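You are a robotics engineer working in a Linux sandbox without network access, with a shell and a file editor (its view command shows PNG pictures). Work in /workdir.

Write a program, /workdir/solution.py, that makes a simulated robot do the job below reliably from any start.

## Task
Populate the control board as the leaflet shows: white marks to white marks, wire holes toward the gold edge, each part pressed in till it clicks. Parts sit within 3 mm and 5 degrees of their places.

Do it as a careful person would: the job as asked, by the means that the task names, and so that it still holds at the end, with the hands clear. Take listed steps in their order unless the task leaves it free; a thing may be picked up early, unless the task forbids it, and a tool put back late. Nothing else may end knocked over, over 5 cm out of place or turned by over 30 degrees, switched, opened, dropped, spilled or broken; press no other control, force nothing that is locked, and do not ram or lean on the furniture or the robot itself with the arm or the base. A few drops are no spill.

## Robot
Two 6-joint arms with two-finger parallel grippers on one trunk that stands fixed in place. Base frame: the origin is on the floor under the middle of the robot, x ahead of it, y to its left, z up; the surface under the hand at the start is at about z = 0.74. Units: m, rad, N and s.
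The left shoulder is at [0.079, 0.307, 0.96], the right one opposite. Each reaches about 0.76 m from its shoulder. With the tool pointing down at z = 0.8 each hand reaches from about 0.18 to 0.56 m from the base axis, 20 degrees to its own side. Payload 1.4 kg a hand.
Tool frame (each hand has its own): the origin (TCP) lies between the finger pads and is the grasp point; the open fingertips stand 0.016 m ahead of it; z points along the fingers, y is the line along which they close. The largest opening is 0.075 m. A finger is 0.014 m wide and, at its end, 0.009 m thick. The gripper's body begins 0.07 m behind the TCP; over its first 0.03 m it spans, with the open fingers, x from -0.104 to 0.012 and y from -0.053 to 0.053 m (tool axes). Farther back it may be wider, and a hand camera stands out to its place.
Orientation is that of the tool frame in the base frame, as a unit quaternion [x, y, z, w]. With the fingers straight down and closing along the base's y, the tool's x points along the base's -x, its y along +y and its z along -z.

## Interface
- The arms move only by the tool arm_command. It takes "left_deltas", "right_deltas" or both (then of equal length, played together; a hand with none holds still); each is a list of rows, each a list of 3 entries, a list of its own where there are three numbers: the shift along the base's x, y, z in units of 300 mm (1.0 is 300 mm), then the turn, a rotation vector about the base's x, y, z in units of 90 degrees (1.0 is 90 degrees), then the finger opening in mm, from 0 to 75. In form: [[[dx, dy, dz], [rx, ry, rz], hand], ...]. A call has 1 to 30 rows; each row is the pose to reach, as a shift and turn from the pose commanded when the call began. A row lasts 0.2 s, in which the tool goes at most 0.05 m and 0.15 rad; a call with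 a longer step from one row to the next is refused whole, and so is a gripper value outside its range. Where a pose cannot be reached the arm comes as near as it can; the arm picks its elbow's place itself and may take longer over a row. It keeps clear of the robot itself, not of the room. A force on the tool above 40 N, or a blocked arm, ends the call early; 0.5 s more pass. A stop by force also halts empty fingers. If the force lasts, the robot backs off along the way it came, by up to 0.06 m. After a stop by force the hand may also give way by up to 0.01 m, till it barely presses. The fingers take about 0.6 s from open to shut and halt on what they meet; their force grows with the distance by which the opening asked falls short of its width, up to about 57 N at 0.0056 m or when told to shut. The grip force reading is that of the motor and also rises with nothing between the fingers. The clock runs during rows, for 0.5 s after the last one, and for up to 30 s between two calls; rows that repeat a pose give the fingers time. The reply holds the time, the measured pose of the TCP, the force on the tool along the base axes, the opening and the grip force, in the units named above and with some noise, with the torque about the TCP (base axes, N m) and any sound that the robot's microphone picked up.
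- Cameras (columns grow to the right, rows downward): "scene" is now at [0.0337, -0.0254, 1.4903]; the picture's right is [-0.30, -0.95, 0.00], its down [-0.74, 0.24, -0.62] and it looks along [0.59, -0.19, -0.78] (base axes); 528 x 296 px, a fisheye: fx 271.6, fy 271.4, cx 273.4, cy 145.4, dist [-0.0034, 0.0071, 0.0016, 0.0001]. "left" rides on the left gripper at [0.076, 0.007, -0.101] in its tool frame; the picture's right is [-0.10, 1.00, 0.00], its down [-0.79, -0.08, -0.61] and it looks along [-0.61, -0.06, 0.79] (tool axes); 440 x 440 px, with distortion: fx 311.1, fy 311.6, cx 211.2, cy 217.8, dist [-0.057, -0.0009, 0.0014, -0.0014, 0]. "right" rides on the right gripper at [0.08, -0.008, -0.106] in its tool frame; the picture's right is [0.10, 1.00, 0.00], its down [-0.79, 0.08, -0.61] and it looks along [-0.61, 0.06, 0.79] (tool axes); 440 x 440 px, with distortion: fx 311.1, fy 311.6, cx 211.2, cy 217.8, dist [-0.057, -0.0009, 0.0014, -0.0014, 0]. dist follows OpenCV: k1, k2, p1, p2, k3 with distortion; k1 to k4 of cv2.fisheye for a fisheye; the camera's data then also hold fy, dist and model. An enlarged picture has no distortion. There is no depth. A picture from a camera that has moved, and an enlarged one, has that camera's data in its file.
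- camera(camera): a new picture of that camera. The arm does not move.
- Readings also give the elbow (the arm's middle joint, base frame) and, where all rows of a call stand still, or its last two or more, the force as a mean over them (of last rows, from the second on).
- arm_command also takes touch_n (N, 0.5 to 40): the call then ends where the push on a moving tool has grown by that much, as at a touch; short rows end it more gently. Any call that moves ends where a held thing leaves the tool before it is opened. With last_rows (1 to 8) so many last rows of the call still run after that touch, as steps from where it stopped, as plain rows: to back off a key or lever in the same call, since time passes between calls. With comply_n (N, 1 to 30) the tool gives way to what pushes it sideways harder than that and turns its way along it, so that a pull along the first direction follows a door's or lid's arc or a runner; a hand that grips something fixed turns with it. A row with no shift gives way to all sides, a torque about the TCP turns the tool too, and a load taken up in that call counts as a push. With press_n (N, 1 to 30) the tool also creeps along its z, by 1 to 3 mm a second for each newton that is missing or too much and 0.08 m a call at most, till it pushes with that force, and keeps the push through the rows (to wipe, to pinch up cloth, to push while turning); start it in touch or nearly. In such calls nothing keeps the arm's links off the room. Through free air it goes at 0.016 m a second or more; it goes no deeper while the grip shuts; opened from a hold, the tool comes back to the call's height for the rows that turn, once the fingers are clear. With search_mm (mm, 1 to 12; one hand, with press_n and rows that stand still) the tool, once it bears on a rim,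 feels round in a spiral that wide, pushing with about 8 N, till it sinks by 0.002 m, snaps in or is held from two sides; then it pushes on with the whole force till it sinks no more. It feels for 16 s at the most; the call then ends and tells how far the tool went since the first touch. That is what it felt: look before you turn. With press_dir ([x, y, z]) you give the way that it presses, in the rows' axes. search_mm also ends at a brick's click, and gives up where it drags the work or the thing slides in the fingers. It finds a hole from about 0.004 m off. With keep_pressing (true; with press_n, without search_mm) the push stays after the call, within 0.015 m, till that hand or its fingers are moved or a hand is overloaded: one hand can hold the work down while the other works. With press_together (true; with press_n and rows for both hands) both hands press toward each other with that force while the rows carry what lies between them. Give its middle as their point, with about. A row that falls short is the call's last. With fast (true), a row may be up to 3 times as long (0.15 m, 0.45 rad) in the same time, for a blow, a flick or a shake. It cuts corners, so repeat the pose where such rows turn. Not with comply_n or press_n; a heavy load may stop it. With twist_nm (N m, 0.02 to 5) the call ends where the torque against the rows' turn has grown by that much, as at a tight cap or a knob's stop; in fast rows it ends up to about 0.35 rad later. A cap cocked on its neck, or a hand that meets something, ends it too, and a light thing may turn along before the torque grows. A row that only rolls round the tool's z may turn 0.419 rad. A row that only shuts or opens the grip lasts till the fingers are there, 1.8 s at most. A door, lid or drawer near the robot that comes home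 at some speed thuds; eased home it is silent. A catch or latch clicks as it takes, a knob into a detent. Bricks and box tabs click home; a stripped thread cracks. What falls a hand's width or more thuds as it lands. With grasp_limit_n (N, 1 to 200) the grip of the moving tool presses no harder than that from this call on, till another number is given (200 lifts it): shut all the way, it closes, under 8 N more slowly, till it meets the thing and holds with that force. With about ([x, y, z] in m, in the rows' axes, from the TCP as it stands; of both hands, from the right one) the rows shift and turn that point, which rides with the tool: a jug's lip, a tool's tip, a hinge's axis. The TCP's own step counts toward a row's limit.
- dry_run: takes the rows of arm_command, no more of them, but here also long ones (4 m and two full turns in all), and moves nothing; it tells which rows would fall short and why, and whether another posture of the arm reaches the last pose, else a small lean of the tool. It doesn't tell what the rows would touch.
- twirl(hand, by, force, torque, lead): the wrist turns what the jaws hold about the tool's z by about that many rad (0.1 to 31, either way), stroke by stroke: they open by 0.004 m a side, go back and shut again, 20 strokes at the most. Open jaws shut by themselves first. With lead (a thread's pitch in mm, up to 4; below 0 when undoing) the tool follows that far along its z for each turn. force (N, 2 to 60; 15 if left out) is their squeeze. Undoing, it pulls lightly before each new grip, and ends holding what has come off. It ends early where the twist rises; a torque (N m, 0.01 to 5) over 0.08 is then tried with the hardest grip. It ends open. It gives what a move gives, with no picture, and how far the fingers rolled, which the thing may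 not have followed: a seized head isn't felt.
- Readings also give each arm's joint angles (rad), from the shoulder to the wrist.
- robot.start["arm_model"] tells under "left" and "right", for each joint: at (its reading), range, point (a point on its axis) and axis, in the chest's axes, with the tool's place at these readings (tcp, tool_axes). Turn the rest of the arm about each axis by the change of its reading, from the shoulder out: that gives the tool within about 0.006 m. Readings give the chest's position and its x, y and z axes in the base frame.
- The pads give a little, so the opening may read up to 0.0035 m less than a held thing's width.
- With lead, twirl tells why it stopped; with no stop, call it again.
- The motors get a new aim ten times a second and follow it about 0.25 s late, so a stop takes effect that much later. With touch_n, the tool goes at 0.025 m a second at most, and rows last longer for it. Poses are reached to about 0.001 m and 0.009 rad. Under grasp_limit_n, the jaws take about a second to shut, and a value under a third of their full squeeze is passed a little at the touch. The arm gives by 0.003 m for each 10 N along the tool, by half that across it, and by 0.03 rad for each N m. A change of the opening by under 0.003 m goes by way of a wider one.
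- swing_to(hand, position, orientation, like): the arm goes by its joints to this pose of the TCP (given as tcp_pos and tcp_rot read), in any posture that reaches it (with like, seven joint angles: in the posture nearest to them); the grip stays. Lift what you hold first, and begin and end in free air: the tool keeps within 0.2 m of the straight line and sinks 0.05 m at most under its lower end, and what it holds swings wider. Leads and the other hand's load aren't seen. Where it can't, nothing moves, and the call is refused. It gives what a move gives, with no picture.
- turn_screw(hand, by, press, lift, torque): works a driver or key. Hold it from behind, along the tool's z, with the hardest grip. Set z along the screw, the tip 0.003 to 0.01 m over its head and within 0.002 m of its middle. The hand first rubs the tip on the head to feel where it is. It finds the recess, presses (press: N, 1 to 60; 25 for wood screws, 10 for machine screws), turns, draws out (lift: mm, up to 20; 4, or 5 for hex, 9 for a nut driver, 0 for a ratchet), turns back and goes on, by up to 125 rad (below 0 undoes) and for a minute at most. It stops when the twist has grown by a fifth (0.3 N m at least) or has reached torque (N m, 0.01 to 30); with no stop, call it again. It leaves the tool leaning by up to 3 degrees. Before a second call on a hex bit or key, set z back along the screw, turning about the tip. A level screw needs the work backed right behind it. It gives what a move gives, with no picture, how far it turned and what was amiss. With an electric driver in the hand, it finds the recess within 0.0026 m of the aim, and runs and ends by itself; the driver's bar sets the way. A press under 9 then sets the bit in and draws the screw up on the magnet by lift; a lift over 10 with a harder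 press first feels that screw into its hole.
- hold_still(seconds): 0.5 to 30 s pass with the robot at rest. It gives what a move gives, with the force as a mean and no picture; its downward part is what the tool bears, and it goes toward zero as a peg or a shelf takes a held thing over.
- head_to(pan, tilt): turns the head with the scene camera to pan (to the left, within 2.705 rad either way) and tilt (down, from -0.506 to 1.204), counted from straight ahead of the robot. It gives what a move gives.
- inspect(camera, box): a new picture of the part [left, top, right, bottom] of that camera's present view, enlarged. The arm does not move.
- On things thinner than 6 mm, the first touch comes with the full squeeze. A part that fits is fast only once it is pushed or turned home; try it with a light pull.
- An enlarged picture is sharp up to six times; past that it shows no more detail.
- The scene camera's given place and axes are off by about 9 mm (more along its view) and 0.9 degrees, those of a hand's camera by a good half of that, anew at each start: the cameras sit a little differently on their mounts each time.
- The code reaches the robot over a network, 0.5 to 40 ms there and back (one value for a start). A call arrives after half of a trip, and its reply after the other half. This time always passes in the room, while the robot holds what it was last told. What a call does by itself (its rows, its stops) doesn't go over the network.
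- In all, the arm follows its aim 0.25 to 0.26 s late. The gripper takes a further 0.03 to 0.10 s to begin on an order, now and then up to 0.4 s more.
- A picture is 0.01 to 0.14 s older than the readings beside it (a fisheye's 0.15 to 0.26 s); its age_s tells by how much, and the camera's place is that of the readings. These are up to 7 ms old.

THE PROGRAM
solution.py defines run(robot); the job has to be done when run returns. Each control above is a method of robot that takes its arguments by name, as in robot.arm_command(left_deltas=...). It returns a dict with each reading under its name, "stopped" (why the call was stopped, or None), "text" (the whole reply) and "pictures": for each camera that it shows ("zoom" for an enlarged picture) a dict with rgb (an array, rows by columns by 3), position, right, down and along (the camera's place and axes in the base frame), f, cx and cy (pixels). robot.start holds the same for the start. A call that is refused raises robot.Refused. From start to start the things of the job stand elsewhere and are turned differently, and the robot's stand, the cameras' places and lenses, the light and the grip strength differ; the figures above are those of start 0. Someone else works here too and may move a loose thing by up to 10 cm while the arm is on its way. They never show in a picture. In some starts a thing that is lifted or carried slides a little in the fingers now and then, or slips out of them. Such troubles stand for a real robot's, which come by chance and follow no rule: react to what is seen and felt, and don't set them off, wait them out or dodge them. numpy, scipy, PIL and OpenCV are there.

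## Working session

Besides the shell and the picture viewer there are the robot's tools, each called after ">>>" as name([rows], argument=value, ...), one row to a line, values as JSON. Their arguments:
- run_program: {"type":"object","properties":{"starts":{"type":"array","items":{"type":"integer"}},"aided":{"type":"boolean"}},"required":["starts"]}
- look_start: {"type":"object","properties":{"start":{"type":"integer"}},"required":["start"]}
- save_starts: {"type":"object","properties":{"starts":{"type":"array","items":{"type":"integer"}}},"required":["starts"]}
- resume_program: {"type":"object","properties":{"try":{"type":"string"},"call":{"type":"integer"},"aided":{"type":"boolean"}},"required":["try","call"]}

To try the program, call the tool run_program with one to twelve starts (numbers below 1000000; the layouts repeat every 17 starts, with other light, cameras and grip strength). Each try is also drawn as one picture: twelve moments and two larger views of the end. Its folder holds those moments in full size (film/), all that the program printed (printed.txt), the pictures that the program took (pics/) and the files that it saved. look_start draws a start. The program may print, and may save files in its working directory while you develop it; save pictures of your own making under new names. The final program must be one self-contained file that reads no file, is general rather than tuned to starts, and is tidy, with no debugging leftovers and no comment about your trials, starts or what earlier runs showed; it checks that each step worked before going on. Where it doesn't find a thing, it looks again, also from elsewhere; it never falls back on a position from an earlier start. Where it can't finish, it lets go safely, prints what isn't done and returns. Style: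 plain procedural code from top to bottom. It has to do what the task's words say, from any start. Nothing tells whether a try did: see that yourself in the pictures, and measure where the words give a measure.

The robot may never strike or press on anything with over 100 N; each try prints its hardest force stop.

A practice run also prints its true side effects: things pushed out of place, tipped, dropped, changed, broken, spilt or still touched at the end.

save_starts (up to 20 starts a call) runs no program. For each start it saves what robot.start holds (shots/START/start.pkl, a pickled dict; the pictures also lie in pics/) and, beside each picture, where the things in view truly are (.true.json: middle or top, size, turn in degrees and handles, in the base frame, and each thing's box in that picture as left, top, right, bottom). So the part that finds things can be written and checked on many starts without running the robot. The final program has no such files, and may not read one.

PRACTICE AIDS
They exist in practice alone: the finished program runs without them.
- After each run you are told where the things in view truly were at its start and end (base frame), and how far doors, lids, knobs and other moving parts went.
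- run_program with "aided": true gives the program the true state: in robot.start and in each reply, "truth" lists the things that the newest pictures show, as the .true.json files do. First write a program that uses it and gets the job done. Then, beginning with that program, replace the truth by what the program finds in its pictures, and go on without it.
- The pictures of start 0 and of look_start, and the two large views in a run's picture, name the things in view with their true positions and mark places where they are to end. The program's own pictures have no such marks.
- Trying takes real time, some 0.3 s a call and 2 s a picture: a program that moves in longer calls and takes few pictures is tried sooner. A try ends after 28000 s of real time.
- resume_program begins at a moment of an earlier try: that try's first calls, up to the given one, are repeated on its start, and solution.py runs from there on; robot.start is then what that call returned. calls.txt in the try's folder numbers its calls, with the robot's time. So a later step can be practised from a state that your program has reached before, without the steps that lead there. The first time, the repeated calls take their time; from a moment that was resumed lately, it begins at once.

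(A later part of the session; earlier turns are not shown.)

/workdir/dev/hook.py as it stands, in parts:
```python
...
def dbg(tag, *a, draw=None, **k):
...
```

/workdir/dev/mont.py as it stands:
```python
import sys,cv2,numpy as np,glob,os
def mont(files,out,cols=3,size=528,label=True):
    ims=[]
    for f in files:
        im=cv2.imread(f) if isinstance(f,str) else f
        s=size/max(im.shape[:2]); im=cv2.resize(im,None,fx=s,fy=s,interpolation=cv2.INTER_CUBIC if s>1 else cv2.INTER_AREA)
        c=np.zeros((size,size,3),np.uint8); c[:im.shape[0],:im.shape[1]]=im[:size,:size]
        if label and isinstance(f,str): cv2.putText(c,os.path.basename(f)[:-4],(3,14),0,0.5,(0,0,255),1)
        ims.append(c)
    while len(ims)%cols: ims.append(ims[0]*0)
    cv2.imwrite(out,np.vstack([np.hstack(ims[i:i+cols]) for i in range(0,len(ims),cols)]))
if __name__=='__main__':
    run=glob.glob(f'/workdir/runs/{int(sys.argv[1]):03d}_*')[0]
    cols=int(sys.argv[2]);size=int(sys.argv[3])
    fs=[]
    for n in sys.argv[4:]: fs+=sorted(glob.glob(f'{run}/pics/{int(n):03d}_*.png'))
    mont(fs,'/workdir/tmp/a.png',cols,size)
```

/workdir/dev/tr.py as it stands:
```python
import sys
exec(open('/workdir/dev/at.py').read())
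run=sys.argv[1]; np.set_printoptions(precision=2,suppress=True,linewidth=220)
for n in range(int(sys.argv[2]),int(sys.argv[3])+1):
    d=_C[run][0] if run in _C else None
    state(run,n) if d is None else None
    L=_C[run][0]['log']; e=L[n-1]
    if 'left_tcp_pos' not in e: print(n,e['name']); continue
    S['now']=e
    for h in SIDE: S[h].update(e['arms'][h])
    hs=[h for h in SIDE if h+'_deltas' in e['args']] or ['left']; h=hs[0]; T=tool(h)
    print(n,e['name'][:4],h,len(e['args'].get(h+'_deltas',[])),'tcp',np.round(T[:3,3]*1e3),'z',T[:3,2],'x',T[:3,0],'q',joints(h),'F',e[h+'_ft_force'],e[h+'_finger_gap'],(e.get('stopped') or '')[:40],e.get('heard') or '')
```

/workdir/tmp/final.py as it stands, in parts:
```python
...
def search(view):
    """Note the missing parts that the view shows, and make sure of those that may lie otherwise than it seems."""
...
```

```bash
cd /workdir; cut -c1-200 runs/042_start107/dbg.txt | awk '/===== yellow/{c++} c>=1' | head -90
```

```text
461 ===== yellow fuse
464 choice right cost=1.90 tilt=10.00 width=19.00 at=[ -91.2 -384.6  -13.3]
467 seen yellow fuse score=0.93 shift=[-0.   0.9 -0.1] yaw=0.56
473 down miss=[ 2.8  2.5 -1.3  0.1  0.1  0.5] height=0.60 spare=10
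474 shut gap=4.30 width=19.00
485    fallen yellow fuse score=0.91 share=0.92 at=[ -87.9 -385.5   -6.5]
485 survey [('yellow fuse', 0.86)]
491 closer yellow fuse score=0.85 at=[ -87.7 -384.6   -6.2] up=[ 0.  1. -0.] fallen=True
492 choice right cost=3.15 tilt=37.59 width=5.50 at=[ -87.7 -384.6   -6.2]
495 seen yellow fuse score=0.87 shift=[-0.  -1.3 -0.7] yaw=-1.76
497 down miss=[-2.5 -0.6  1.3  2.4 -1.5 -0.2] height=9.44 spare=10
499 down again miss=[-0.3 -3.8 -5.2  3.2 -1.6  0.1]
500 shut gap=4.20 width=5.50
502 grasp score=0.67 change=[-25.7 -42.1 -19.9  -0.7   0.2   2.2]
505 board ok=False
506 board ok=False
507 board ok=False
511 set down cost=5.47 at=[ -59.6 -453.1   11.8] miss=[-9.  -8.4  2.4  2.4 -1.1 -2.2]
513 layover (np.int64(696), np.int64(0), np.int64(0))
514 choice right cost=2.14 tilt=35.00 width=5.50 at=[ -60.  -440.    -6.5]
517 seen yellow fuse score=0.88 shift=[ 2.1 -0.4 -0.3] yaw=-2.34
519 down miss=[-4.6 -1.6 -4.7  0.8 -1.  -0.4] height=7.00 spare=10
520 shut gap=4.30 width=5.50
522 grasp score=0.70 change=[ 7.8 -1.2  2.2 -1.  -0.1 -0.1]
525 board ok=False
526 board ok=False
527 board ok=False
531 set down cost=5.42 at=[ -60.1 -452.3    7.7] miss=[-5.5 -4.6 -1.2  2.2 -1.  -0.9]
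533 layover (np.int64(696), np.int64(0), np.int64(0))
534 choice right cost=2.14 tilt=35.00 width=5.50 at=[ -60.  -440.    -6.5]
537 seen yellow fuse score=0.88 shift=[ 3.2 -0.7 -0.3] yaw=-3.16
540 down miss=[-4.9 -2.9 -2.2  1.9 -1.2 -0.5] height=7.00 spare=10
541 down again miss=[ 1.3 -0.2 -1.6 -1.5  1.  -0.3]
542 shut gap=4.40 width=5.50
544 grasp score=0.65 change=[ -9.4  53.2 -10.9   0.1  -0.   -0.4]
547 board ok=False
548 board ok=False
549 board ok=False
553 set down cost=5.38 at=[ -59.8 -449.4    9.8] miss=[ 2.3  2.  -2.3  0.4  0.8 -1.6]
555 layover (np.int64(696), np.int64(0), np.int64(0))
556 choice right cost=2.14 tilt=35.00 width=5.50 at=[ -60.  -440.    -6.5]
559 seen yellow fuse score=0.89 shift=[-0.1  0.5 -0.5] yaw=-2.88
561 down miss=[-3.4 -6.9  0.   1.3 -0.4  0.1] height=7.00 spare=10
562 shut gap=4.20 width=5.50
564 grasp score=0.73 change=[ 1.8  4.1  8.1  1.6 -0.2 -1. ]
567 board ok=False
568 board ok=False
569 board ok=False
573 set down cost=5.41 at=[ -59.9 -453.     6.4] miss=[ 3.4 -5.4 -0.7  1.8  0.6  1.1]
575 layover (np.int64(696), np.int64(0), np.int64(0))
576 choice right cost=2.14 tilt=35.00 width=5.50 at=[ -60.  -440.    -6.5]
579 seen yellow fuse score=0.92 shift=[ 2.6  0.3 -0.3] yaw=-1.93
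581 down miss=[-0.3  3.3 -0.4 -0.6  0.  -0.5] height=7.00 spare=10
582 shut gap=4.30 width=5.50
584 grasp score=0.70 change=[6.5 0.8 6.7 0.2 0.1 1.6]
587 board ok=False
588 board ok=False
589 board ok=False
593 set down cost=5.42 at=[ -60.2 -452.4    8.9] miss=[-0.5 -3.2  0.1  1.3 -0.4 -1.6]
595 layover (np.int64(696), np.int64(0), np.int64(0))
596 choice right cost=2.14 tilt=35.00 width=5.50 at=[ -60.  -440.    -6.5]
599 seen yellow fuse score=0.92 shift=[ 1.3  0.2 -0.4] yaw=-2.79
603 down miss=[-0.5 -1.7  2.8  0.5  0.6  0.2] height=7.00 spare=10
604 shut gap=4.00 width=5.50
606 grasp score=0.70 change=[  2.6 -14.4   9.    0.7   0.   -0.2]
609 board ok=False
610 board ok=False
611 board ok=False
615 set down cost=5.43 at=[ -60. -452.    7.] miss=[ 6.7 -6.9 -4.5  1.5 -0.2  0.3]
617 layover (np.int64(696), np.int64(0), np.int64(0))
618 choice right cost=2.14 tilt=35.00 width=5.50 at=[ -60.  -440.    -6.5]
621 seen yellow fuse score=0.88 shift=[ 2.   1.1 -0.4] yaw=-1.81
624 down miss=[ 4.4  4.6 -3.6  0.9 -0.1  0.4] height=7.00 spare=10
625 shut gap=4.00 width=5.50
627 grasp score=0.67 change=[  5.2 -14.3  -7.   -1.    0.2  -0.3]
630 board ok=False
631 board ok=False
632 board ok=False
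636 set down cost=5.43 at=[ -60.3 -451.3    8.3] miss=[ 2.4 -5.8 -4.6  1.4 -0.3 -1. ]
638 layover (np.int64(696), np.int64(0), np.int64(0))
639 choice right cost=2.14 tilt=35.00 width=5.50 at=[ -60.  -440.    -6.5]
642 seen yellow fuse score=0.92 shift=[ 2.1  1.  -0.2] yaw=-3.44
646 down miss=[ 9.2  6.1  2.7  0.1  1.2 -1.1] height=7.00 spare=10
647 shut gap=4.00 width=5.50
649 grasp score=0.69 change=[  4.  -18.8   5.5   0.5   0.   -0.8]
652 board ok=False
653 board ok=False
654 board ok=False
658 set down cost=5.43 at=[ -60.  -451.1    5.8] miss=[-1.2  5.2  3.1  0.9  0.1  1.3]
660 layover (np.int64(696), np.int64(0), np.int64(0))
```

```bash
cd /workdir; cut -c1-200 runs/042_start107/dbg.txt | awk '/===== red/{c++} /===== yellow/{c=0} c>=1' | head -70; cat src/30_cal.py
```

```text
376 ===== red fuse
379 choice right cost=4.40 tilt=-30.01 width=19.00 at=[ 227.4 -268.2  -13.3]
383 seen red fuse score=0.87 shift=[1.2 2.2 2. ] yaw=0.71
385 down miss=[ 0.4  4.6 -1.1 -1.4 -0.2  1.3] height=0.60 spare=10
386 shut gap=17.70 width=19.00
389 grasp score=0.53 change=[  2.5 473.8   1.6  -1.9  -0.1  15.1]
393 set down cost=8.60 at=[-66.3 244.8  -0.4] miss=[11.  -4.2 -4.9  1.4  2.6  2.9]
396 layover (np.int64(103), np.int64(0), np.int64(0))
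399 choice left cost=4.00 tilt=0.00 width=19.00 at=[-40.  260.  -13.3]
402 seen red fuse score=0.87 shift=[-14.3  -2.9   0.5] yaw=0.13
403 choice left cost=4.00 tilt=0.00 width=19.00 at=[-54.3 257.1 -13.3]
406 seen red fuse score=0.87 shift=[0.1 0.3 0.2] yaw=0.13
409 down miss=[ 0.1 -4.3 -1.4  0.3 -0.1  0.4] height=0.60 spare=10
410 shut gap=17.60 width=19.00
412 grasp score=0.75 change=[ 0.4  5.4 -3.2  0.4  0.   0.9]
415 set down cost=4.00 at=[ 20.  307.7  -0.2] miss=[-0.8  5.3 -1.2 -1.   0.1  1. ]
417 layover (np.int64(27), np.int64(0), np.int64(0))
418 choice left cost=1.00 tilt=15.00 width=19.00 at=[ 20.  300.  -13.3]
422 seen red fuse score=0.95 shift=[-5.2  0.5  0.5] yaw=0.09
424 down miss=[-7.7  5.6  5.7 -2.7 -0.4 -0.1] height=0.60 spare=10
425 shut gap=17.40 width=19.00
427 grasp score=0.79 change=[  6.5 -19.2 -12.1   0.2   0.1   0.7]
427 pivot start=73.90 end=20.00 hinge=[-3.8  0.2 14.7] ok=-45.00 x=[ 43.9 -96.   19.6]
434    wipe force=0.34 miss=[-2.9  1.6 -2.4] past=-15.67 felt=[-0.6 -0.7 -0.3]
435    wipe force=1.00 miss=[1.7 1.4 0.7] past=-15.33 felt=[ 2.  -1.7 -0.3]
436    wipe force=1.44 miss=[1.1 0.9 1.1] past=-14.42 felt=[ 2.3 -0.5 -0.5]
437    wipe force=2.18 miss=[1.8 0.1 1.6] past=-14.26 felt=[ 1.5  1.2 -0.4]
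438    wipe force=2.77 miss=[ 1.5 -0.1  1.9] past=-13.75 felt=[ 3.  -0.2 -0.7]
439    wipe force=3.01 miss=[0.6 0.3 1.1] past=-12.35 felt=[ 4.  -0.9 -0.9]
440    wipe force=3.45 miss=[1.1 0.4 0.4] past=-11.44 felt=[ 3.9 -2.9 -1.5]
441    wipe force=1.13 miss=[-5.8  0.2 -0.9] past=-3.64 felt=[ 3.  -0.2 -0.5]
442    wipe force=1.77 miss=[1.6 0.9 0.4] past=-3.24 felt=[ 2.  -1.5 -0.2]
443    wipe force=1.70 miss=[-0.2  0.6 -0. ] past=-1.08 felt=[ 2.7 -0.1 -1.9]
444    wipe force=2.06 miss=[0.9 0.5 0.4] past=0.03 felt=[ 1.8 -1.3 -0.4]
445    wipe force=1.55 miss=[-1.3 -0.4  0.3] past=2.51 felt=[ 2.9 -1.5 -0.3]
450 grasp score=0.67 change=[ -9.9 -46.5   8.    0.1   0.2  -0.5]
450 pivoted angle=17.34 tool=-44.57 hinge=[-3.2  0.2 13.1]
453 grasp score=0.62 change=[ 3.8  0.5 -0.4 -0.3 -0.   0.5]
456 entered miss=[-0.1 -0.2  6.2] tilt=-17.37
457 pressed force=5 miss=[-0.7  2.9  1.4 -0.7  0.6  2.8] felt=[-0.4 -1.1  7.5]
458       ! snap None []
458 pressed force=12 miss=[ 2.9  6.2 -0.5 -1.6  0.4 -1.5] felt=[-1.3  1.1 14.7]
459 eased miss=[-2.1  2.9  3.2  0.6  0.3  0.5] felt=[-1.2  1.2  0.5]
461 left clicked=True

# ---------------------------------------------------------------- cameras and calibration

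def call(name, **arguments):
    reply = getattr(S["robot"], name)(**arguments)
    if "left_tcp_pos" in reply:
        S["now"] = reply
    heard = str(reply.get("heard"))
    S["clicks"] += ("snap" in heard or "click" in heard) - ("pop" in heard)
    for picture in reply["pictures"].values() if "camera" in arguments else ():
        picture["rgb"] = cv2.transform(picture["rgb"], S["gains"][arguments["camera"]])
    return reply


def enlarge(camera, middle, half):
    """An enlarged picture round a pixel of the camera's plain view, with the camera's pose as best known."""
    height, width = S["lens"][camera]["rgb"].shape[:2]
    u, v = np.clip(middle, half, [width - half, height - half]).astype(int).tolist()
    picture = call("inspect", camera=camera, box=[u - half, v - half, u + half, v + half])["pictures"]["zoom"]
    T = S["scene"] if camera == "scene" else tool(camera) @ S[camera]["mount"]
    view = {"rgb": picture["rgb"], "f": picture["f"], "c": np.array([picture["cx"], picture["cy"]]), "T": T}
    return dict(view, given=given_pose(picture)) if camera == "scene" else dict(view, fingers=fingers(camera))


def zoom(camera, point, radius):
    """An enlarged picture that shows a ball of this radius round the point."""
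    lens = S["lens"][camera]
    d = apply(inv(S["scene"] if camera == "scene" else tool(camera) @ S[camera]["mount"]), point)
    slope = norm(d[:2]) / d[2] + 1e-9
    bent = np.arctan(slope) if camera == "scene" else slope * (1 + lens["dist"][0] * slope ** 2)
    middle = [lens["cx"], lens["cy"]] + lens["f"] * d[:2] / d[2] * bent / slope
    height, width = lens["rgb"].shape[:2]
    return enlarge(camera, middle, int(np.clip(lens["f"] * radius / norm(d), width / 12, height / 2)))


def find_board():
    """Aim the head at the bench and fix the scene camera's pose, and roughly the robot's, from the board."""
    for pan, tilt in ((0, 1.0), (0.15, 1.1), (-0.15, 0.9)):
        call("head_to", pan=pan, tilt=tilt)
        red, green, blue = cv2.split(np.float32(call("camera", camera="scene")["pictures"]["scene"]["rgb"]))
        mask = np.uint8((green > 1.3 * red) & (green > 1.15 * blue))
        count, _, stats, middles = cv2.connectedComponentsWithStats(cv2.morphologyEx(mask, cv2.MORPH_CLOSE, np.ones((7, 7))))
        if count < 2:
            continue
        view = enlarge("scene", middles[1 + stats[1:, cv2.CC_STAT_AREA].argmax()], 52)
        view["T"] = view["given"]
        middle = on_plane(view, np.array([view["rgb"].shape[1::-1]]) / 2, 0.74 - TABLE)[0]
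        view["T"] = pose(-middle) @ view["given"]
        found = register(view, spread(0.03, 0.03), 0.04)
        if found:
            S["scene"] = found[0]["T"]
            eye = S["scene"][:3, 3] - view["given"][:3, 3]
            return pose([eye[0], eye[1], TABLE - 0.74])
    return None


def calibrate(hand):
    """Fit the joints' offsets, the camera's mount and the arm's base to all of this hand's views of the board."""
    arm = S[hand]
    weight = np.diag(1 / np.repeat([0.012, 0.05, 0.012, 0.009, 0.012, 0.015], 3) ** 2)
    for rest in (3, 2, 1, 0):
        arm["offsets"] = arm["fit"][:6]
        arm["mount"] = nudge(arm["given mount"], arm["fit"][6:12])
        arm["base"] = nudge(S["base"] @ pose(CHEST), arm["fit"][12:]) @ pose(-CHEST)
        H, slope = weight.copy(), -weight @ arm["fit"]
        for q, seen, cover in arm["views"] if rest else []:
            T, axes, points = forward(hand, q + arm["offsets"] + sag(q))
            eye = T @ arm["mount"]
            J = np.zeros((6, 18))
            J[:, :6] = np.c_[axes, np.cross(axes, eye[:3, 3] - points)].T
            J[:3, 6:9] = J[3:, 9:12] = T[:3, :3]
            J[:, 12:] = np.eye(6)
            J[3:, 12:15] = np.cross(np.eye(3), eye[:3, 3] - CHEST).T
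            trust = np.linalg.inv(cover + 0.0012 ** 2 * J[:, :6] @ J[:, :6].T + spread(0.001, 0.0003))
            miss = gap(arm["base"] @ eye, seen)
            trust /= 1 + miss @ trust @ miss / 30
            H, slope = H + J.T @ trust @ J, slope + J.T @ trust @ miss
        arm["fit"] = arm["fit"] + bool(rest) * np.linalg.solve(H, slope)


def sight_board(hand, point, radius):
    """Measure the hand camera's pose from the vias round a point of the board, and make the arm's model agree."""
    arm = S[hand]
    view = zoom(hand, point, radius)
    known = len(arm["views"]) > 7
    found = register(view, spread(0.01, 0.003) if known else spread(0.06, 0.02), 0.009 if known else 0.04)
    if found:
        arm["views"].append((joints(hand), found[0]["T"], found[1]))
        calibrate(hand)
        model, doubt = tool(hand) @ arm["mount"], spread(0.002, 0.001)
        best = nudge(model, doubt @ np.linalg.solve(doubt + found[1], gap(model, found[0]["T"])))
        arm["base"] = best @ inv(model) @ arm["base"]
    return bool(found)


def sight_near(hand, point):
    """Sight the board close to a point, or farther inward if too few vias show there."""
    return any(sight_board(hand, point * [share, share, 0], radius) for share, radius in ((0.8, 0.06), (0.6, 0.11), (0.3, 0.08)))


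def fingers(hand):
    half = S["now"][hand + "_finger_gap"] / 2
    return [{"name": name, "T": tool(hand) @ pose(s * half * Y), "margin": 0.0012} for name, s in (("finger +", 1), ("finger -", -1))]


def viewpoints(hand, point):
    """Poses of the tool from which its camera looks down on the point, ahead of the fingers; and the rays to it."""
    chance, eye = np.random.default_rng(1), S[hand]["mount"][:3, 3]
    poses = np.array([pose(point, rot(np.r_[chance.normal(0, 0.35, 2), 0])) @ turn(Z, chance.uniform(-180, 180)) @ DOWN
                      @ pose(-eye - chance.uniform(0.2, 0.33) * np.array([-0.4, 0, 0.92])) for _ in range(600)])
    rays = (poses @ S[hand]["mount"])[:, :3, 3] - point
    good = (room(hand, poses) > 0.2) & (clearance(poses, 0.075, 2) > 0.06) & (rays[:, 2] > 0.7 * norm(rays))
    return poses[good], rays[good]


def learn_arm(hand):
    """Look at the board in postures that differ as much as they can; tells whether enough of these views served."""
    point = 0.02 * SIDE[hand] * Y
    poses = viewpoints(hand, point)[0]
    angles, done = joints_for(hand, poses) * [2, 2, 2, 1.5, 1.5, 0.6], []
    for count in (10, 4, 4):
        chosen = [] if done else [norm(angles - angles.mean(0)).argmin()]
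        while len(chosen) < count:
            chosen.append(norm(angles[:, None] - angles[done + chosen]).min(1).argmax())
        while chosen:
            done.append(min(chosen, key=lambda i: norm(joints_for(hand, poses[i]) - joints(hand))))
            chosen.remove(done[-1])
            if travel(hand, poses[done[-1]], 0.04):
                sight_board(hand, point, 0.085)
        if len(S[hand]["views"]) > 7:
            return True
    return False


def set_up(robot):
    start = robot.start
    S.update(robot=robot, now=start, lens=start["pictures"], scene=np.eye(4), clicks=0, searches=0, loose=[], misses=[],
             fixed=[{"name": "frame", "T": np.eye(4)}],
             gains={camera: white_balance(picture["rgb"]) for camera, picture in start["pictures"].items()})
    for hand in SIDE:
        mount = inv(read_pose(hand)) @ given_pose(start["pictures"][hand])
        S[hand] = {"base": np.eye(4), "offsets": np.zeros(6), "fit": np.zeros(18), "views": [], "mount": mount,
                   "given mount": mount, "opening": 75, "held": None, "aim": joints(hand)}
```

```bash
cd /workdir; cat src/20_board.py; ls runs/042_start107 runs/042_start107/film | head -40; cat dev/pic.py
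```

```text
# ---------------------------------------------------------------- pictures, and the board as a landmark

# The vias of the board's print (x, y in 0.01 mm).
VIAS = np.array([pair.split(",") + [0] for pair in """
    -7768,10765 -7418,-10113 -7418,-9695 -6028,-4310 -5968,-3039 -5935,1274 -5768,-6045 -5694,-4068 -4808,-9690
    -4655,8392 -4654,1550 -4622,9641 -4562,-2937 -4531,-5935 -4396,1433 -4201,-842 -4096,5133 -3950,5840 -3917,10003
    -3843,5374 -3694,1724 -3550,-5538 -3507,11184 -3482,4342 -3452,10090 -3446,-4371 -3364,9203 -3320,5605
    -3300,6673 -3243,414 -3229,8021 -3160,2882 -3032,11067 -2957,-1977 -2811,9733 -2798,-3548 -2787,9953 -2727,-2181
    -2712,-336 -2701,4981 -2699,10251 -2686,146 -2669,-1680 -2596,-769 -2593,3265 -2539,-6591 -2413,2721 -2376,-2533
    -2362,-3471 -2340,-147 -2317,-3787 -2311,-1833 -2275,-9514 -2268,5416 -2220,-4103 -2217,-2922 -2152,1854
    -2017,9473 -1986,-7086 -1984,-6570 -1924,-6460 -1903,-3622 -1891,673 -1869,3004 -1783,6910 -1680,-4722
    -1644,-2699 -1618,2380 -1495,-6701 -1479,894 -1445,1337 -1440,-4947 -1312,2628 -1269,3032 -1244,204 -1184,-5110
    -1059,11274 -988,10922 -870,-6423 -435,2606 -151,1605 190,1939 223,-6590 1104,3526 1282,-9787 1334,-9553
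    1348,-4892 1415,69 1418,1462 1469,-9764 1476,11372 1494,-9518 1558,695 1664,11081 1831,8825 2143,6114 2154,-6376
    2156,-616 2174,-5818 2220,4870 2359,744 2636,4347 2809,-1357 2966,-2510 2969,5822 2987,946 3037,-6989 3058,-4939
    3229,-2458 3380,9650 3557,9876 3569,-517 3610,-1462 3758,-5136 3789,5341 3821,4331 3827,-6317 3885,3099
    3891,9492 4035,6886 4148,-899 4334,-1647 4412,-1402 4471,1081 4613,11179 4627,8272 4690,8416 4754,7204 5127,7398
    5360,-1284 5455,3699 5534,2733 5708,2649 5938,8307 6848,-2098 7115,7547
    """.split()], float) * 1e-5
VIA_TREE = cKDTree(VIAS)


def given_pose(picture):
    return pose(picture["position"], np.array([picture["right"], picture["down"], picture["along"]]).T)


def project(view, points):
    d = apply(inv(view["T"]), points)
    return d[..., :2] / d[..., 2:] * view["f"] + view["c"]


def on_plane(view, pixels, height):
    rays = np.c_[(pixels - view["c"]) / view["f"], np.ones(len(pixels))] @ view["T"][:3, :3].T
    eye = view["T"][:3, 3]
    return eye + rays * (height - eye[2]) / rays[:, 2:]


def pixel_slopes(view, points, pivot):
    """How the pixels of points move (n, 2, 6) when the points are nudged about the pivot."""
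    d = apply(inv(view["T"]), points)
    A = np.zeros((len(d), 2, 3))
    A[:, 0, 0] = A[:, 1, 1] = 1 / d[:, 2]
    A[:, :, 2] = -d[:, :2] / d[:, 2:] ** 2
    A = view["f"] * A @ view["T"][:3, :3].T
    return np.concatenate([np.cross((points - pivot)[:, None], A), A], 2)


def top_view(view, corner, size, step, height):
    """The picture as seen from straight above; the row grows toward -x and the column toward -y."""
    K = np.array([[view["f"], 0, view["c"][0]], [0, view["f"], view["c"][1]], [0, 0, 1]])
    grid = np.c_[-step * Y, -step * X, np.r_[corner, height] - view["T"][:3, 3]]
    shape = round(size[1] / step), round(size[0] / step)
    return cv2.warpPerspective(view["rgb"], K @ view["T"][:3, :3].T @ grid, shape,
                               flags=cv2.INTER_CUBIC | cv2.WARP_INVERSE_MAP)


def bright_dots(view):
    """The pixels of small bright dots on green ground, the clearest first."""
    step, corner = 0.00025, np.array([0.1, 0.14])
    top = top_view(view, corner, 2 * corner, step, 0).astype(np.float32)
    red, green, blue = cv2.split(top)
    soft = cv2.GaussianBlur(red, (0, 0), 2.4)
    xx, yy, xy = (cv2.Sobel(soft, -1, *order) for order in ((2, 0), (0, 2), (1, 1)))
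    peak = -(xx + yy) / 2 - np.hypot((xx - yy) / 2, xy)
    ground = cv2.blur(np.float32((green > 1.06 * red + 3) & (green > 1.06 * blue)), (21, 21)) > 0.55
    i, j = np.nonzero(((peak == cv2.dilate(peak, np.ones((5, 5)))) & (peak > 2.3) & ground)[1:-1, 1:-1])
    best = np.argsort(-peak[i + 1, j + 1])[:220]
    i, j = i[best] + 1, j[best] + 1
    fine = [(a - b) / (2 * (a + b - 2 * peak[i, j]) - 1e-9)
            for a, b in ((peak[i - 1, j], peak[i + 1, j]), (peak[i, j - 1], peak[i, j + 1]))]
    return project(view, np.c_[corner - step * np.c_[i + fine[0], j + fine[1]], 0 * i])


def fit_vias(view, pixels, pairs, prior, doubt, tolerances):
    """Move the view's camera till its dots lie on vias; gives the view, its covariance and the matches' count."""
    view, weight = dict(view), np.linalg.inv(doubt)
    for tolerance in tolerances:
        if pairs is None:
            distance, index = VIA_TREE.query(on_plane(view, pixels, 0), distance_upper_bound=tolerance)
            pairs = VIAS[index[distance < 1]], pixels[distance < 1]
        (points, seen), pairs = pairs, None
        for _ in range(3):
            miss = project(view, points) - seen
            J = -pixel_slopes(view, points, view["T"][:3, 3]).reshape(-1, 6)
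            w = np.repeat(1 / (0.3 ** 2 + 0.3 * (miss ** 2).sum(1)), 2)
            H = J.T @ (J * w[:, None]) + weight
            view["T"] = nudge(view["T"], -np.linalg.solve(H, J.T @ (w * miss.ravel()) + weight @ gap(prior, view["T"])))
    return view, np.linalg.inv(H), int((norm(miss) < 0.7).sum())


def register(view, doubt, reach):
    """Find the camera's pose from the vias in its picture, which may lie up to reach from where they are expected.

    Gives the corrected view and its covariance, or None.
    """
    pixels = bright_dots(view)
    dots, guesses = on_plane(view, pixels, 0), []
    for dot in dots[:30]:
        near = norm(dots - dot) < 0.03
        anchors = VIAS[norm(VIAS - dot) < reach]
        if near.sum() < 5 or not len(anchors):
            continue
        for degrees in (-6, -3, 0, 3, 6) if reach > 0.01 else (0,):
            for scale in (0.93, 1, 1.07) if reach > 0.01 else (1,):
                pattern = scale * apply(turn(Z, degrees), dots[near] - dot)
                distance, index = VIA_TREE.query(anchors[:, None] + pattern, distance_upper_bound=0.0015)
                score = np.exp(-(distance / 0.001) ** 2).sum(1)
                k = score.argmax()
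                guesses.append((score[k], (VIAS[index[k][distance[k] < 1]], pixels[near][distance[k] < 1])))
    fits = [fit_vias(view, pixels, pairs, view["T"], doubt, (0, 0.0015, 0.001, 0.0006))
            for _, pairs in sorted(guesses, key=lambda guess: -guess[0])[:8]]
    if not fits:
        return None
    best = max(fits, key=lambda fit: fit[2])[0]
    best, cover, count = fit_vias(best, bright_dots(best), None, view["T"], doubt, (0.0007, 0.0005))
    return (best, cover) if count >= (20 if reach > 0.01 else 10) else None


def spread(radians, metres):
    return np.diag(np.repeat([radians, metres], 3) ** 2)

runs/042_start107:
calls.txt
case0356.pkl
case0491.pkl
case0791.pkl
d0065_seen.jpg
d0073_grasp.jpg
d0097_seen.jpg
d0109_grasp.jpg
d0124_seen.jpg
d0138_seen.jpg
d0145_grasp.jpg
d0167_seen.jpg
d0181_seen.jpg
d0185_seen.jpg
d0192_grasp.jpg
d0207_seen.jpg
d0222_seen.jpg
d0230_grasp.jpg
d0245_seen.jpg
d0255_grasp.jpg
d0288_seen.jpg
d0295_grasp.jpg
d0308_seen.jpg
d0315_grasp.jpg
d0339_seen.jpg
d0356_closer.jpg
d0360_seen.jpg
d0368_grasp.jpg
d0383_seen.jpg
d0389_grasp.jpg
d0402_seen.jpg
d0406_seen.jpg
d0412_grasp.jpg
d0422_seen.jpg
d0427_grasp.jpg
d0450_grasp.jpg
d0453_grasp.jpg
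d0467_seen.jpg
d0491_closer.jpg
import sys,glob,pickle,os
sys.path.insert(0,'/workdir/dev')
from mont import mont
def files(run):
    d='/workdir/runs/'+run; L=pickle.load(open(d+'/log.pkl','rb'))['log']
    fs=[f for f in sorted(glob.glob(d+'/pics/*.png'),key=lambda f:int(os.path.basename(f).split('_')[0])) if not os.path.basename(f).startswith('000_')]
    ns=[e['n'] for e in L for c in e['pics']]
    return dict(zip(ns,fs)),L
if __name__=='__main__':
    out=[]
    for a in sys.argv[3:]:
        if '_start' in a: run=a; F,_=files(run); continue
        out.append(glob.glob('/workdir/runs/%s/d%04d_*.jpg'%(run,int(a[1:])))[0] if a[0]=='d' else F[int(a)])
    mont(out,'/workdir/tmp/a.png',int(sys.argv[1]),int(sys.argv[2]))
```

```bash
cd /workdir; python3 dev/r.py 042_start107 496 508 | cut -c1-250; cat dev/at.py
```

```text
exec(open('/workdir/dev/vis.py').read())
from pic import files
def dbg(*a,**k):
    k.pop('draw',None); print(*a,{n:(np.round(v,2) if not isinstance(v,(str,list)) else v) for n,v in k.items()})
_C={}
def state(run,n):
    """S as it was at call n (fixed: furniture and the parts seated before), and the view of that call"""
    if run not in _C:
        d=pickle.load(open('/workdir/runs/%s/log.pkl'%run,'rb')); _C.clear(); _C[run]=d,files(run)[0],[l.split() for l in open('/workdir/runs/%s/dbg.txt'%run)]
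    d,F,D=_C[run]; L=d['log']; e=L[n-1]
    S.clear(); S.update(pickle.loads(d['S']))
    S['now']=[x for x in L[:n] if 'left_tcp_pos' in x][-1]
    for h in SIDE: S[h].update(e['arms'][h])
    done=sum(1 for l in D if l[1]=='=====' and int(l[0])<n)-1
    goals=[SOCKETS[s][1]@p for _,s,p in JOB[:max(done,0)]]
    S['fixed']=[t for t in S['fixed'] if kind(t['name']) not in RESTS or any(np.allclose(t['T'],g) for g in goals)]
    S['steps']=JOB[max(done,0):]; S['loose']=[]; map_heights()
    return view_of(run,n)
def view_of(run,n):
    d,F,D=_C[run]; e=d['log'][n-1]
    if n not in F: return None
    cam=e['args']['camera']; p=e['pics'].get('zoom') or e['pics'][cam]
    v={'rgb':np.ascontiguousarray(cv2.imread(F[n])[...,::-1]),'f':p['f'],'c':np.array([p['cx'],p['cy']])}
    if 'gains' in S: v['rgb']=cv2.transform(v['rgb'],S['gains'][cam])
    if cam=='scene': v['T']=e['scene']
    else: v.update(T=tool(cam)@S[cam]['mount'],fingers=fingers(cam),table=S[cam].get('table'))
    return v
def truth_at(run,n):
    B=np.r_[np.round((-S['base'][:2,3]-[0.34,0.02])/0.05)*0.05+[0.34,0.02],0.756]
    return [dict(t,m=np.array(t['centre'])-B) for t in _C[run][0]['log'][n-1].get('truth',[])]
def events(pattern,tag):
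    for d in sorted(glob.glob('/workdir/runs/'+pattern)):
        if os.path.exists(d+'/dbg.txt'):
            for l in open(d+'/dbg.txt'):
                w=l.split()
                if w[1]==tag: yield os.path.basename(d),int(w[0]),l
```

```bash
cd /workdir; python3 dev/pic.py 3 400 042_start107 501 502 505 506 507 453; python3 dev/tr.py 042_start107 455 462; python3 dev/tr.py 042_start107 502 508; cat runs/042_start107/printed.txt | tail -5; ls runs/042_start107 | grep -v '^d0'
```

```text
455 arm_ left 5 tcp [ -20. -100.   39.] z [ 0.3   0.   -0.95] x [-0.95 -0.01 -0.3 ] q [0.82 0.8  1.44 0.72 1.79 0.79] F [0.0, -0.8, 3.3] 0.0175  
456 inspect
457 arm_ left 4 tcp [-20. -99.  35.] z [ 0.3   0.01 -0.96] x [-0.96 -0.01 -0.3 ] q [0.82 0.81 1.45 0.71 1.79 0.79] F [-0.4, -1.1, 7.5] 0.0175  
458 arm_ left 4 tcp [-21. -99.  31.] z [ 0.29  0.01 -0.96] x [-0.96 -0.   -0.29] q [0.83 0.81 1.45 0.71 1.79 0.79] F [-1.3, 1.1, 14.7] 0.0175  snap
459 arm_ left 3 tcp [-19. -99.  33.] z [ 0.3   0.01 -0.96] x [-0.96 -0.01 -0.3 ] q [0.82 0.81 1.44 0.71 1.79 0.79] F [-1.2, 1.2, 0.5] 0.0175  
460 arm_ left 1 tcp [-20. -99.  33.] z [ 0.29  0.01 -0.96] x [-0.96 -0.01 -0.3 ] q [0.82 0.81 1.44 0.71 1.79 0.79] F [1.4, 0.8, 0.8] 0.0274  
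461 arm_ left 6 tcp [ -21. -100.   66.] z [ 0.29  0.01 -0.96] x [-0.96 -0.01 -0.29] q [0.82 0.76 1.39 0.81 1.79 0.79] F [0.5, -0.4, -1.2] 0.0274  
462 arm_ left 25 tcp [-202.  493.  230.] z [ 0.02  0.03 -1.  ] x [-0.33 -0.94 -0.04] q [-1.1   0.21  1.55  1.36  1.59  0.1 ] F [0.6, 0.5, -0.2] 0.0274  
502 inspect
503 arm_ right 25 tcp [ -53. -242.   51.] z [ 0.21  0.68 -0.7 ] x [-0.93 -0.09 -0.37] q [ 0.07  0.35  2.38  0.08  0.83 -0.05] F [-3.1, -0.3, 0.9] 0.0042  
504 arm_ right 14 tcp [ -40. -119.   39.] z [ 0.02  0.79 -0.61] x [-0.02 -0.61 -0.79] q [ 0.47  0.47  2.27 -0.13  0.79 -0.85] F [0.0, -0.8, 1.6] 0.0042  
505 inspect
506 inspect
507 inspect
508 dry_run
  File "solution.py", line 2103, in call
    if t - T0 > LIMIT: raise RuntimeError("dev time limit")
                       ^^^^^^^^^^^^^^^^^^^^^^^^^^^^^^^^^^^^
RuntimeError: dev time limit

calls.txt
case0356.pkl
case0491.pkl
case0791.pkl
dbg.txt
film
film.png
log.pkl
pics
printed.txt
solution.pyTraceback (most recent call last):
  File "/workdir/dev/pic.py", line 13, in <module>
    out.append(glob.glob('/workdir/runs/%s/d%04d_*.jpg'%(run,int(a[1:])))[0] if a[0]=='d' else F[int(a)])
                                                                                               ~^^^^^^^^
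KeyError: 501
```

```bash
cd /workdir; python3 dev/pic.py 3 420 042_start107 502 505 506 507 456 434 2>&1 | tail -1;  python3 dev/pic.py 3 420 042_start107 502 505 506 507 456 
```

```text
KeyError: 434
```

View /workdir/tmp/a.png

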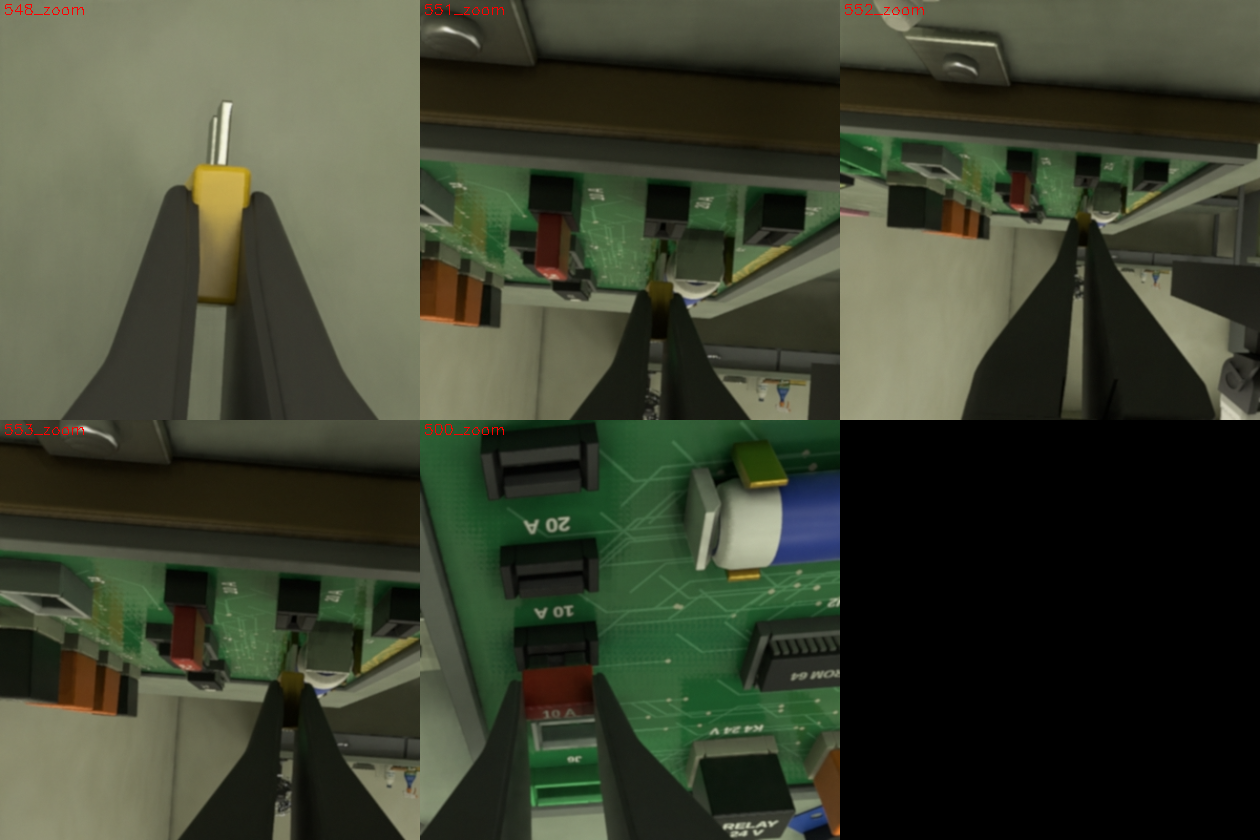

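```bash
cd /workdir; cat > tmp/t5.py <<'E'
import glob,re,collections,numpy as np
T=collections.Counter()
for f in sorted(glob.glob('runs/0[34]*_start*/dbg.txt')):
    part=None
    for l in open(f):
        if '=====' in l: part=l.split('=====')[1].strip()
        m=re.search(r'entered .*tilt=(-?[\d.]+)',l)
        if m and float(m.group(1))<-22: T[(part,int(round(float(m.group(1))/5)*5))]+=1
print(sorted(T.items(),key=lambda k:k[0][1]))
N=collections.Counter()
for f in sorted(glob.glob('runs/0[34]*_start*/dbg.txt')):
    part=None;k=0
    for l in open(f):
        if '=====' in l: part=l.split('=====')[1].strip()
        if 'board ok=False' in l and part:
            k+=1
            if k==3: N[(f.split('/')[1],part)]+=1
        else: k=0
print(N)
E
python3 tmp/t5.py; cut -c1-190 runs/042_start111/dbg.txt | awk '/===== short/{c++} /===== cap/{c=0} c>=1' | head -60
```

```text
[(('black relay', -60), 1), (('orange relay', -60), 3), (('display', -55), 3), (('green plug', -55), 2), (('orange relay', -50), 7), (('capacitor', -50), 30), (('capacitor', -45), 11), (('black relay', -45), 24), (('orange relay', -45), 15), (('green plug', -45), 2), (('short chip', -45), 2), (('long chip', -45), 1), (('black relay', -40), 11), (('grey plug', -40), 12), (('spacer', -40), 12), (('green plug', -40), 8), (('capacitor', -40), 7), (('long chip', -40), 7), (('orange relay', -40), 10), (('display', -40), 1), (('orange relay', -35), 53), (('capacitor', -35), 139), (('spacer', -35), 28), (('black relay', -35), 24), (('grey plug', -35), 6), (('long chip', -35), 2), (('display', -35), 2), (('green plug', -35), 4), (('capacitor', -30), 1), (('spacer', -30), 23), (('purple fuse', -30), 2), (('grey plug', -30), 12), (('display', -30), 2), (('black relay', -30), 13), (('short chip', -30), 17),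 (('orange relay', -30), 24), (('green plug', -30), 1), (('capacitor', -25), 42), (('orange relay', -25), 15), (('red fuse', -25), 9), (('yellow fuse', -25), 32), (('spacer', -25), 18), (('black relay', -25), 21), (('purple fuse', -25), 1), (('display', -25), 2), (('green plug', -25), 6), (('short chip', -25), 2), (('spacer', -20), 1), (('purple fuse', -20), 4), (('yellow fuse', -20), 5), (('red fuse', -20), 2)]
Counter({('042_start107', 'yellow fuse'): 12, ('042_start110', 'green plug'): 1})
92 ===== short chip
93 choice left cost=1.38 tilt=-30.01 width=16.00 at=[-91.5 282.2 -11. ]
96 seen short chip score=0.89 shift=[-1.5 -0.5 -0.8] yaw=0.26
98 down miss=[-1.5  2.7  0.1 -1.3  0.2 -1. ] height=6.25 spare=10
99 shut gap=14.80 width=16.00
103 grasp score=0.63 change=[ 15.6 -52.5  -2.8  -0.7  -0.6  -1. ]
108 entered miss=[-0.3 -1.6  6.5] tilt=-26.99
113 entered miss=[-0.4 -0.8  6.3] tilt=-26.99
114 pressed force=5 miss=[-1.7 -1.5  2.2 -0.9  0.4  2. ] felt=[-0.5  0.8  8. ]
115 pressed force=12 miss=[ 1.6 -0.2  2.9 -1.6  1.4 -0.4] felt=[ 1.1 -0.8 14.7]
116 eased miss=[-10.7  -5.9   2.6  -0.1   0.2   2.5] felt=[-2.8  1.9  2.5]
119 wiggle travel=3.86
120 pressed force=5 miss=[-3.8 -1.2  1.6 -1.5  0.4  0.9] felt=[-1.9  1.2  8.3]
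121 pressed force=12 miss=[ 5.6  4.5  1.2 -1.8  1.6 -1.2] felt=[-1.8  1.6 12.9]
122 eased miss=[-6.7 -0.3  0.7 -1.  -0.5  2.2] felt=[-2.7  1.5  1.1]
128 stands score=0.80 miss=[ 0.9 -3.9 -0.7] turned=41.09
128 left clicked=False
128 LOST
139    fallen short chip score=0.75 share=0.99 at=[ -3.3 -20.8  11.8]
139    fallen short chip score=0.71 share=0.18 at=[-73.4 -95.1  20.5]
139    fallen short chip score=0.72 share=0.17 at=[-73.2 -95.3  20.3]
139 survey [('short chip', 0.7)]
151 closer short chip score=0.75 at=[ -0.6 -19.9  10.9] up=[0. 0. 1.] fallen=True
154 choice right cost=0.61 tilt=-16.34 width=16.00 at=[ -0.6 -19.9  10.9]
159 seen short chip score=0.74 shift=[ 0.6 -4.  -1.4] yaw=0.44
161 down miss=[ 1.   7.7 -2.4 -0.6 -1.  -0. ] height=6.93 spare=10
162 shut gap=14.60 width=16.00
167 grasp score=0.75 change=[-17.4 -18.1  16.3   0.3   0.1   0.6]
171 entered miss=[ 2.4 -0.5  7.5] tilt=-13.96
175 entered miss=[-2.8 -1.7  5.6] tilt=-13.96
180 entered miss=[-2.2  0.5  5.8] tilt=-13.96
184 entered miss=[-2.1 -1.7  5.9] tilt=-13.96
189 entered miss=[-0.  -1.4  6.1] tilt=-13.96
192 entered miss=[-0.  -0.5  6.2] tilt=-13.96
193 pressed force=5 miss=[ 1.2  1.6  0.5 -0.8  0.2  4.2] felt=[-0.5  1.6  7.8]
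194       ! snap None []
194 pressed force=12 miss=[-2.4  9.7  0.7 -1.8 -0.2 -0.6] felt=[ 0.4  0.5 14.8]
195 eased miss=[-0.4  6.3  0.7 -0.9  0.3  2.1] felt=[1.2 1.2 0.4]
197 left clicked=True
```

```bash
cd /workdir; cat src/25_job.py | head -34; python3 dev/pic.py 3 420 042_start111 d103 113 d128 d151 d159 192; python3 dev/tr.py 042_start111 104 128 | cut -c1-170
```

```text
def at(x, y, z):
    return pose(np.array([x, y, z]) / 1000)


SOCKETS = {"U1": ("U1", at(0, 68, 0)), "U2": ("U2", at(0, -22, 0)),
           "C1": ("C", at(-52, 88, 0)), "C2": ("C", at(-52, 24, 0)), "C3": ("C", at(-52, -40, 0)),
           "K1": ("K", at(58, 100, 0)), "K2": ("K", at(58, 54, 0)), "K3": ("K", at(58, 8, 0)), "K4": ("K", at(58, -38, 0)),
           "10 A": ("F", at(-12, -99, 0)), "20 A": ("F", at(-39, -99, 0)), "3 A": ("F", at(-66, -99, 0)),
           "J4": ("J4", at(26, -96, 0)), "J6": ("J6", at(66, -96, 0)),
           "left pin": ("pin", at(0, 110, 0)), "right pin": ("pin", at(0, 26, 0))}

# The leaflet's steps: the part, its socket, and its pose in that socket.
LYING = at(0, 23, 11) @ turn(X, 90)
JOB = [("long chip", "U1", at(0, 0, 0.5)), ("short chip", "U2", at(0, 0, 0.5)),
       ("capacitor", "C1", LYING), ("capacitor", "C2", LYING), ("capacitor", "C3", LYING),
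       ("black relay", "K1", at(0, 0, 1.5)), ("orange relay", "K2", at(0, 0, 1.5)),
       ("orange relay", "K3", at(0, 0, 1.5)), ("black relay", "K4", at(0, 0, 1.5)),
       ("red fuse", "10 A", at(0, 0, 1)), ("yellow fuse", "20 A", at(0, 0, 1)), ("purple fuse", "3 A", at(0, 0, 1)),
       ("grey plug", "J4", at(0, 0, 0.5)), ("green plug", "J6", at(0, 0, 0.5)),
       ("spacer", "left pin", at(0, 0, 0)), ("spacer", "right pin", at(0, 0, 0)),
       ("display", "right pin", at(0, 42, 21.8))]

# The faces that each kind of part can rest on (see resting), the usual one first.
RESTS = {"chip": (0, 5, 1, 2), "capacitor": (0, 3, 5), "relay": (0, 1, 3, 5), "fuse": (1, 3, 5),
         "plug": (0, 1, 2, 3, 4, 5), "spacer": (0, 3), "display": (0, 5)}
# The least turn about its z (degrees) after which a part looks the same.
SYMMETRY = {"relay": 180, "fuse": 180, "display": 180, "capacitor": 1, "spacer": 1}
ROUND = ("capacitor", "spacer")


def kind(name):
    return name.split()[-1]
104 arm_ left 3 tcp [  1. -20.  31.] z [ 0.02 -0.45 -0.89] x [ 0.01  0.89 -0.45] q [ 0.64  1.18  0.78  0.9   1.23 -0.85] F [-1.2, 1.4, 0.9] 0.0148  
105 arm_ left 3 tcp [  2. -17.  29.] z [ 0.02 -0.45 -0.89] x [-0.    0.89 -0.45] q [ 0.64  1.17  0.79  0.9   1.23 -0.84] F [1.8, -2.4, 0.1] 0.0148  
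106 arm_ left 3 tcp [ -2. -17.  31.] z [ 0.01 -0.45 -0.89] x [-0.    0.89 -0.45] q [ 0.64  1.17  0.79  0.91  1.23 -0.84] F [4.5, -3.1, -0.3] 0.0148  
107 arm_ left 5 tcp [  1. -19.  27.] z [ 0.02 -0.46 -0.89] x [ 0.    0.89 -0.46] q [ 0.64  1.18  0.79  0.89  1.22 -0.84] F [-2.3, 1.5, 4.3] 0.0148  
108 inspect
109 arm_ left 3 tcp [  0. -20.  29.] z [ 0.02 -0.46 -0.89] x [ 0.    0.89 -0.46] q [ 0.64  1.18  0.78  0.89  1.22 -0.84] F [4.1, -2.8, -1.1] 0.0148  
110 arm_ left 3 tcp [  1. -19.  29.] z [ 0.02 -0.46 -0.89] x [ 0.01  0.89 -0.46] q [ 0.64  1.17  0.79  0.89  1.22 -0.84] F [2.6, -2.6, -0.8] 0.0148  
111 arm_ left 3 tcp [  2. -19.  30.] z [ 0.02 -0.45 -0.89] x [ 0.    0.89 -0.45] q [ 0.64  1.19  0.76  0.91  1.23 -0.84] F [-4.1, 2.3, 0.5] 0.0148  
112 arm_ left 4 tcp [  1. -19.  28.] z [ 0.02 -0.46 -0.89] x [ 0.    0.89 -0.46] q [ 0.64  1.16  0.81  0.87  1.22 -0.84] F [6.1, -4.3, 1.1] 0.0148  
113 inspect
114 arm_ left 4 tcp [ -0. -18.  23.] z [ 0.02 -0.46 -0.89] x [ 0.    0.89 -0.46] q [ 0.64  1.17  0.81  0.87  1.23 -0.84] F [-0.5, 0.8, 8.0] 0.0148  
115 arm_ left 4 tcp [ -1. -17.  20.] z [ 0.02 -0.45 -0.89] x [-0.    0.89 -0.45] q [ 0.64  1.17  0.82  0.86  1.23 -0.84] F [1.1, -0.8, 14.7] 0.0148  
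116 arm_ left 3 tcp [  0. -18.  23.] z [ 0.02 -0.46 -0.89] x [ 0.    0.89 -0.46] q [ 0.64  1.16  0.83  0.85  1.22 -0.84] F [-2.8, 1.9, 2.5] 0.0148  
117 arm_ left 4 tcp [  1. -18.  23.] z [ 0.01 -0.47 -0.88] x [ 0.    0.88 -0.47] q [ 0.63  1.17  0.82  0.85  1.21 -0.85] F [-4.5, 1.4, -0.3] 0.0148  
118 arm_ left 4 tcp [ -2. -21.  24.] z [ 0.03 -0.47 -0.88] x [ 0.01  0.88 -0.47] q [ 0.64  1.15  0.87  0.82  1.22 -0.84] F [-2.0, 1.5, -0.1] 0.0148  
119 arm_ left 3 tcp [  0. -18.  23.] z [ 0.03 -0.47 -0.88] x [ 0.    0.88 -0.47] q [ 0.64  1.15  0.87  0.82  1.22 -0.84] F [-1.6, -0.3, 1.1] 0.0148  
120 arm_ left 4 tcp [ -1. -18.  22.] z [ 0.02 -0.46 -0.89] x [ 0.    0.89 -0.46] q [ 0.64  1.17  0.83  0.86  1.22 -0.84] F [-1.9, 1.2, 8.3] 0.0148  
121 arm_ left 4 tcp [ -1. -17.  20.] z [ 0.01 -0.45 -0.89] x [-0.    0.89 -0.45] q [ 0.64  1.18  0.81  0.87  1.23 -0.84] F [-1.8, 1.6, 12.9] 0.0148  
122 arm_ left 3 tcp [ -1. -19.  23.] z [ 0.02 -0.46 -0.89] x [ 0.    0.89 -0.46] q [ 0.64  1.17  0.81  0.86  1.22 -0.84] F [-2.7, 1.5, 1.1] 0.0148  
123 arm_ left 1 tcp [ -0. -19.  23.] z [ 0.02 -0.46 -0.89] x [ 0.    0.89 -0.46] q [ 0.64  1.17  0.82  0.86  1.22 -0.84] F [2.0, -1.0, 0.2] 0.0244  
124 arm_ left 6 tcp [ -1. -17.  54.] z [ 0.02 -0.46 -0.89] x [ 0.    0.89 -0.46] q [ 0.64  1.13  0.78  0.95  1.22 -0.84] F [-0.5, -0.1, -1.3] 0.0244  
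125 arm_ left 1 tcp [  0. -17.  57.] z [ 0.03 -0.46 -0.89] x [ 0.    0.89 -0.46] q [ 0.64  1.12  0.78  0.95  1.23 -0.84] F [1.6, -1.5, -1.2] 0.0397  
126 arm_ left 5 tcp [ -0. -19.  58.] z [ 0.13 -0.48 -0.87] x [-0.22  0.84 -0.5 ] q [ 0.64  1.02  0.98  0.73  1.27 -0.58] F [3.4, -3.7, -1.1] 0.0397  
127 inspect
128 inspect
```

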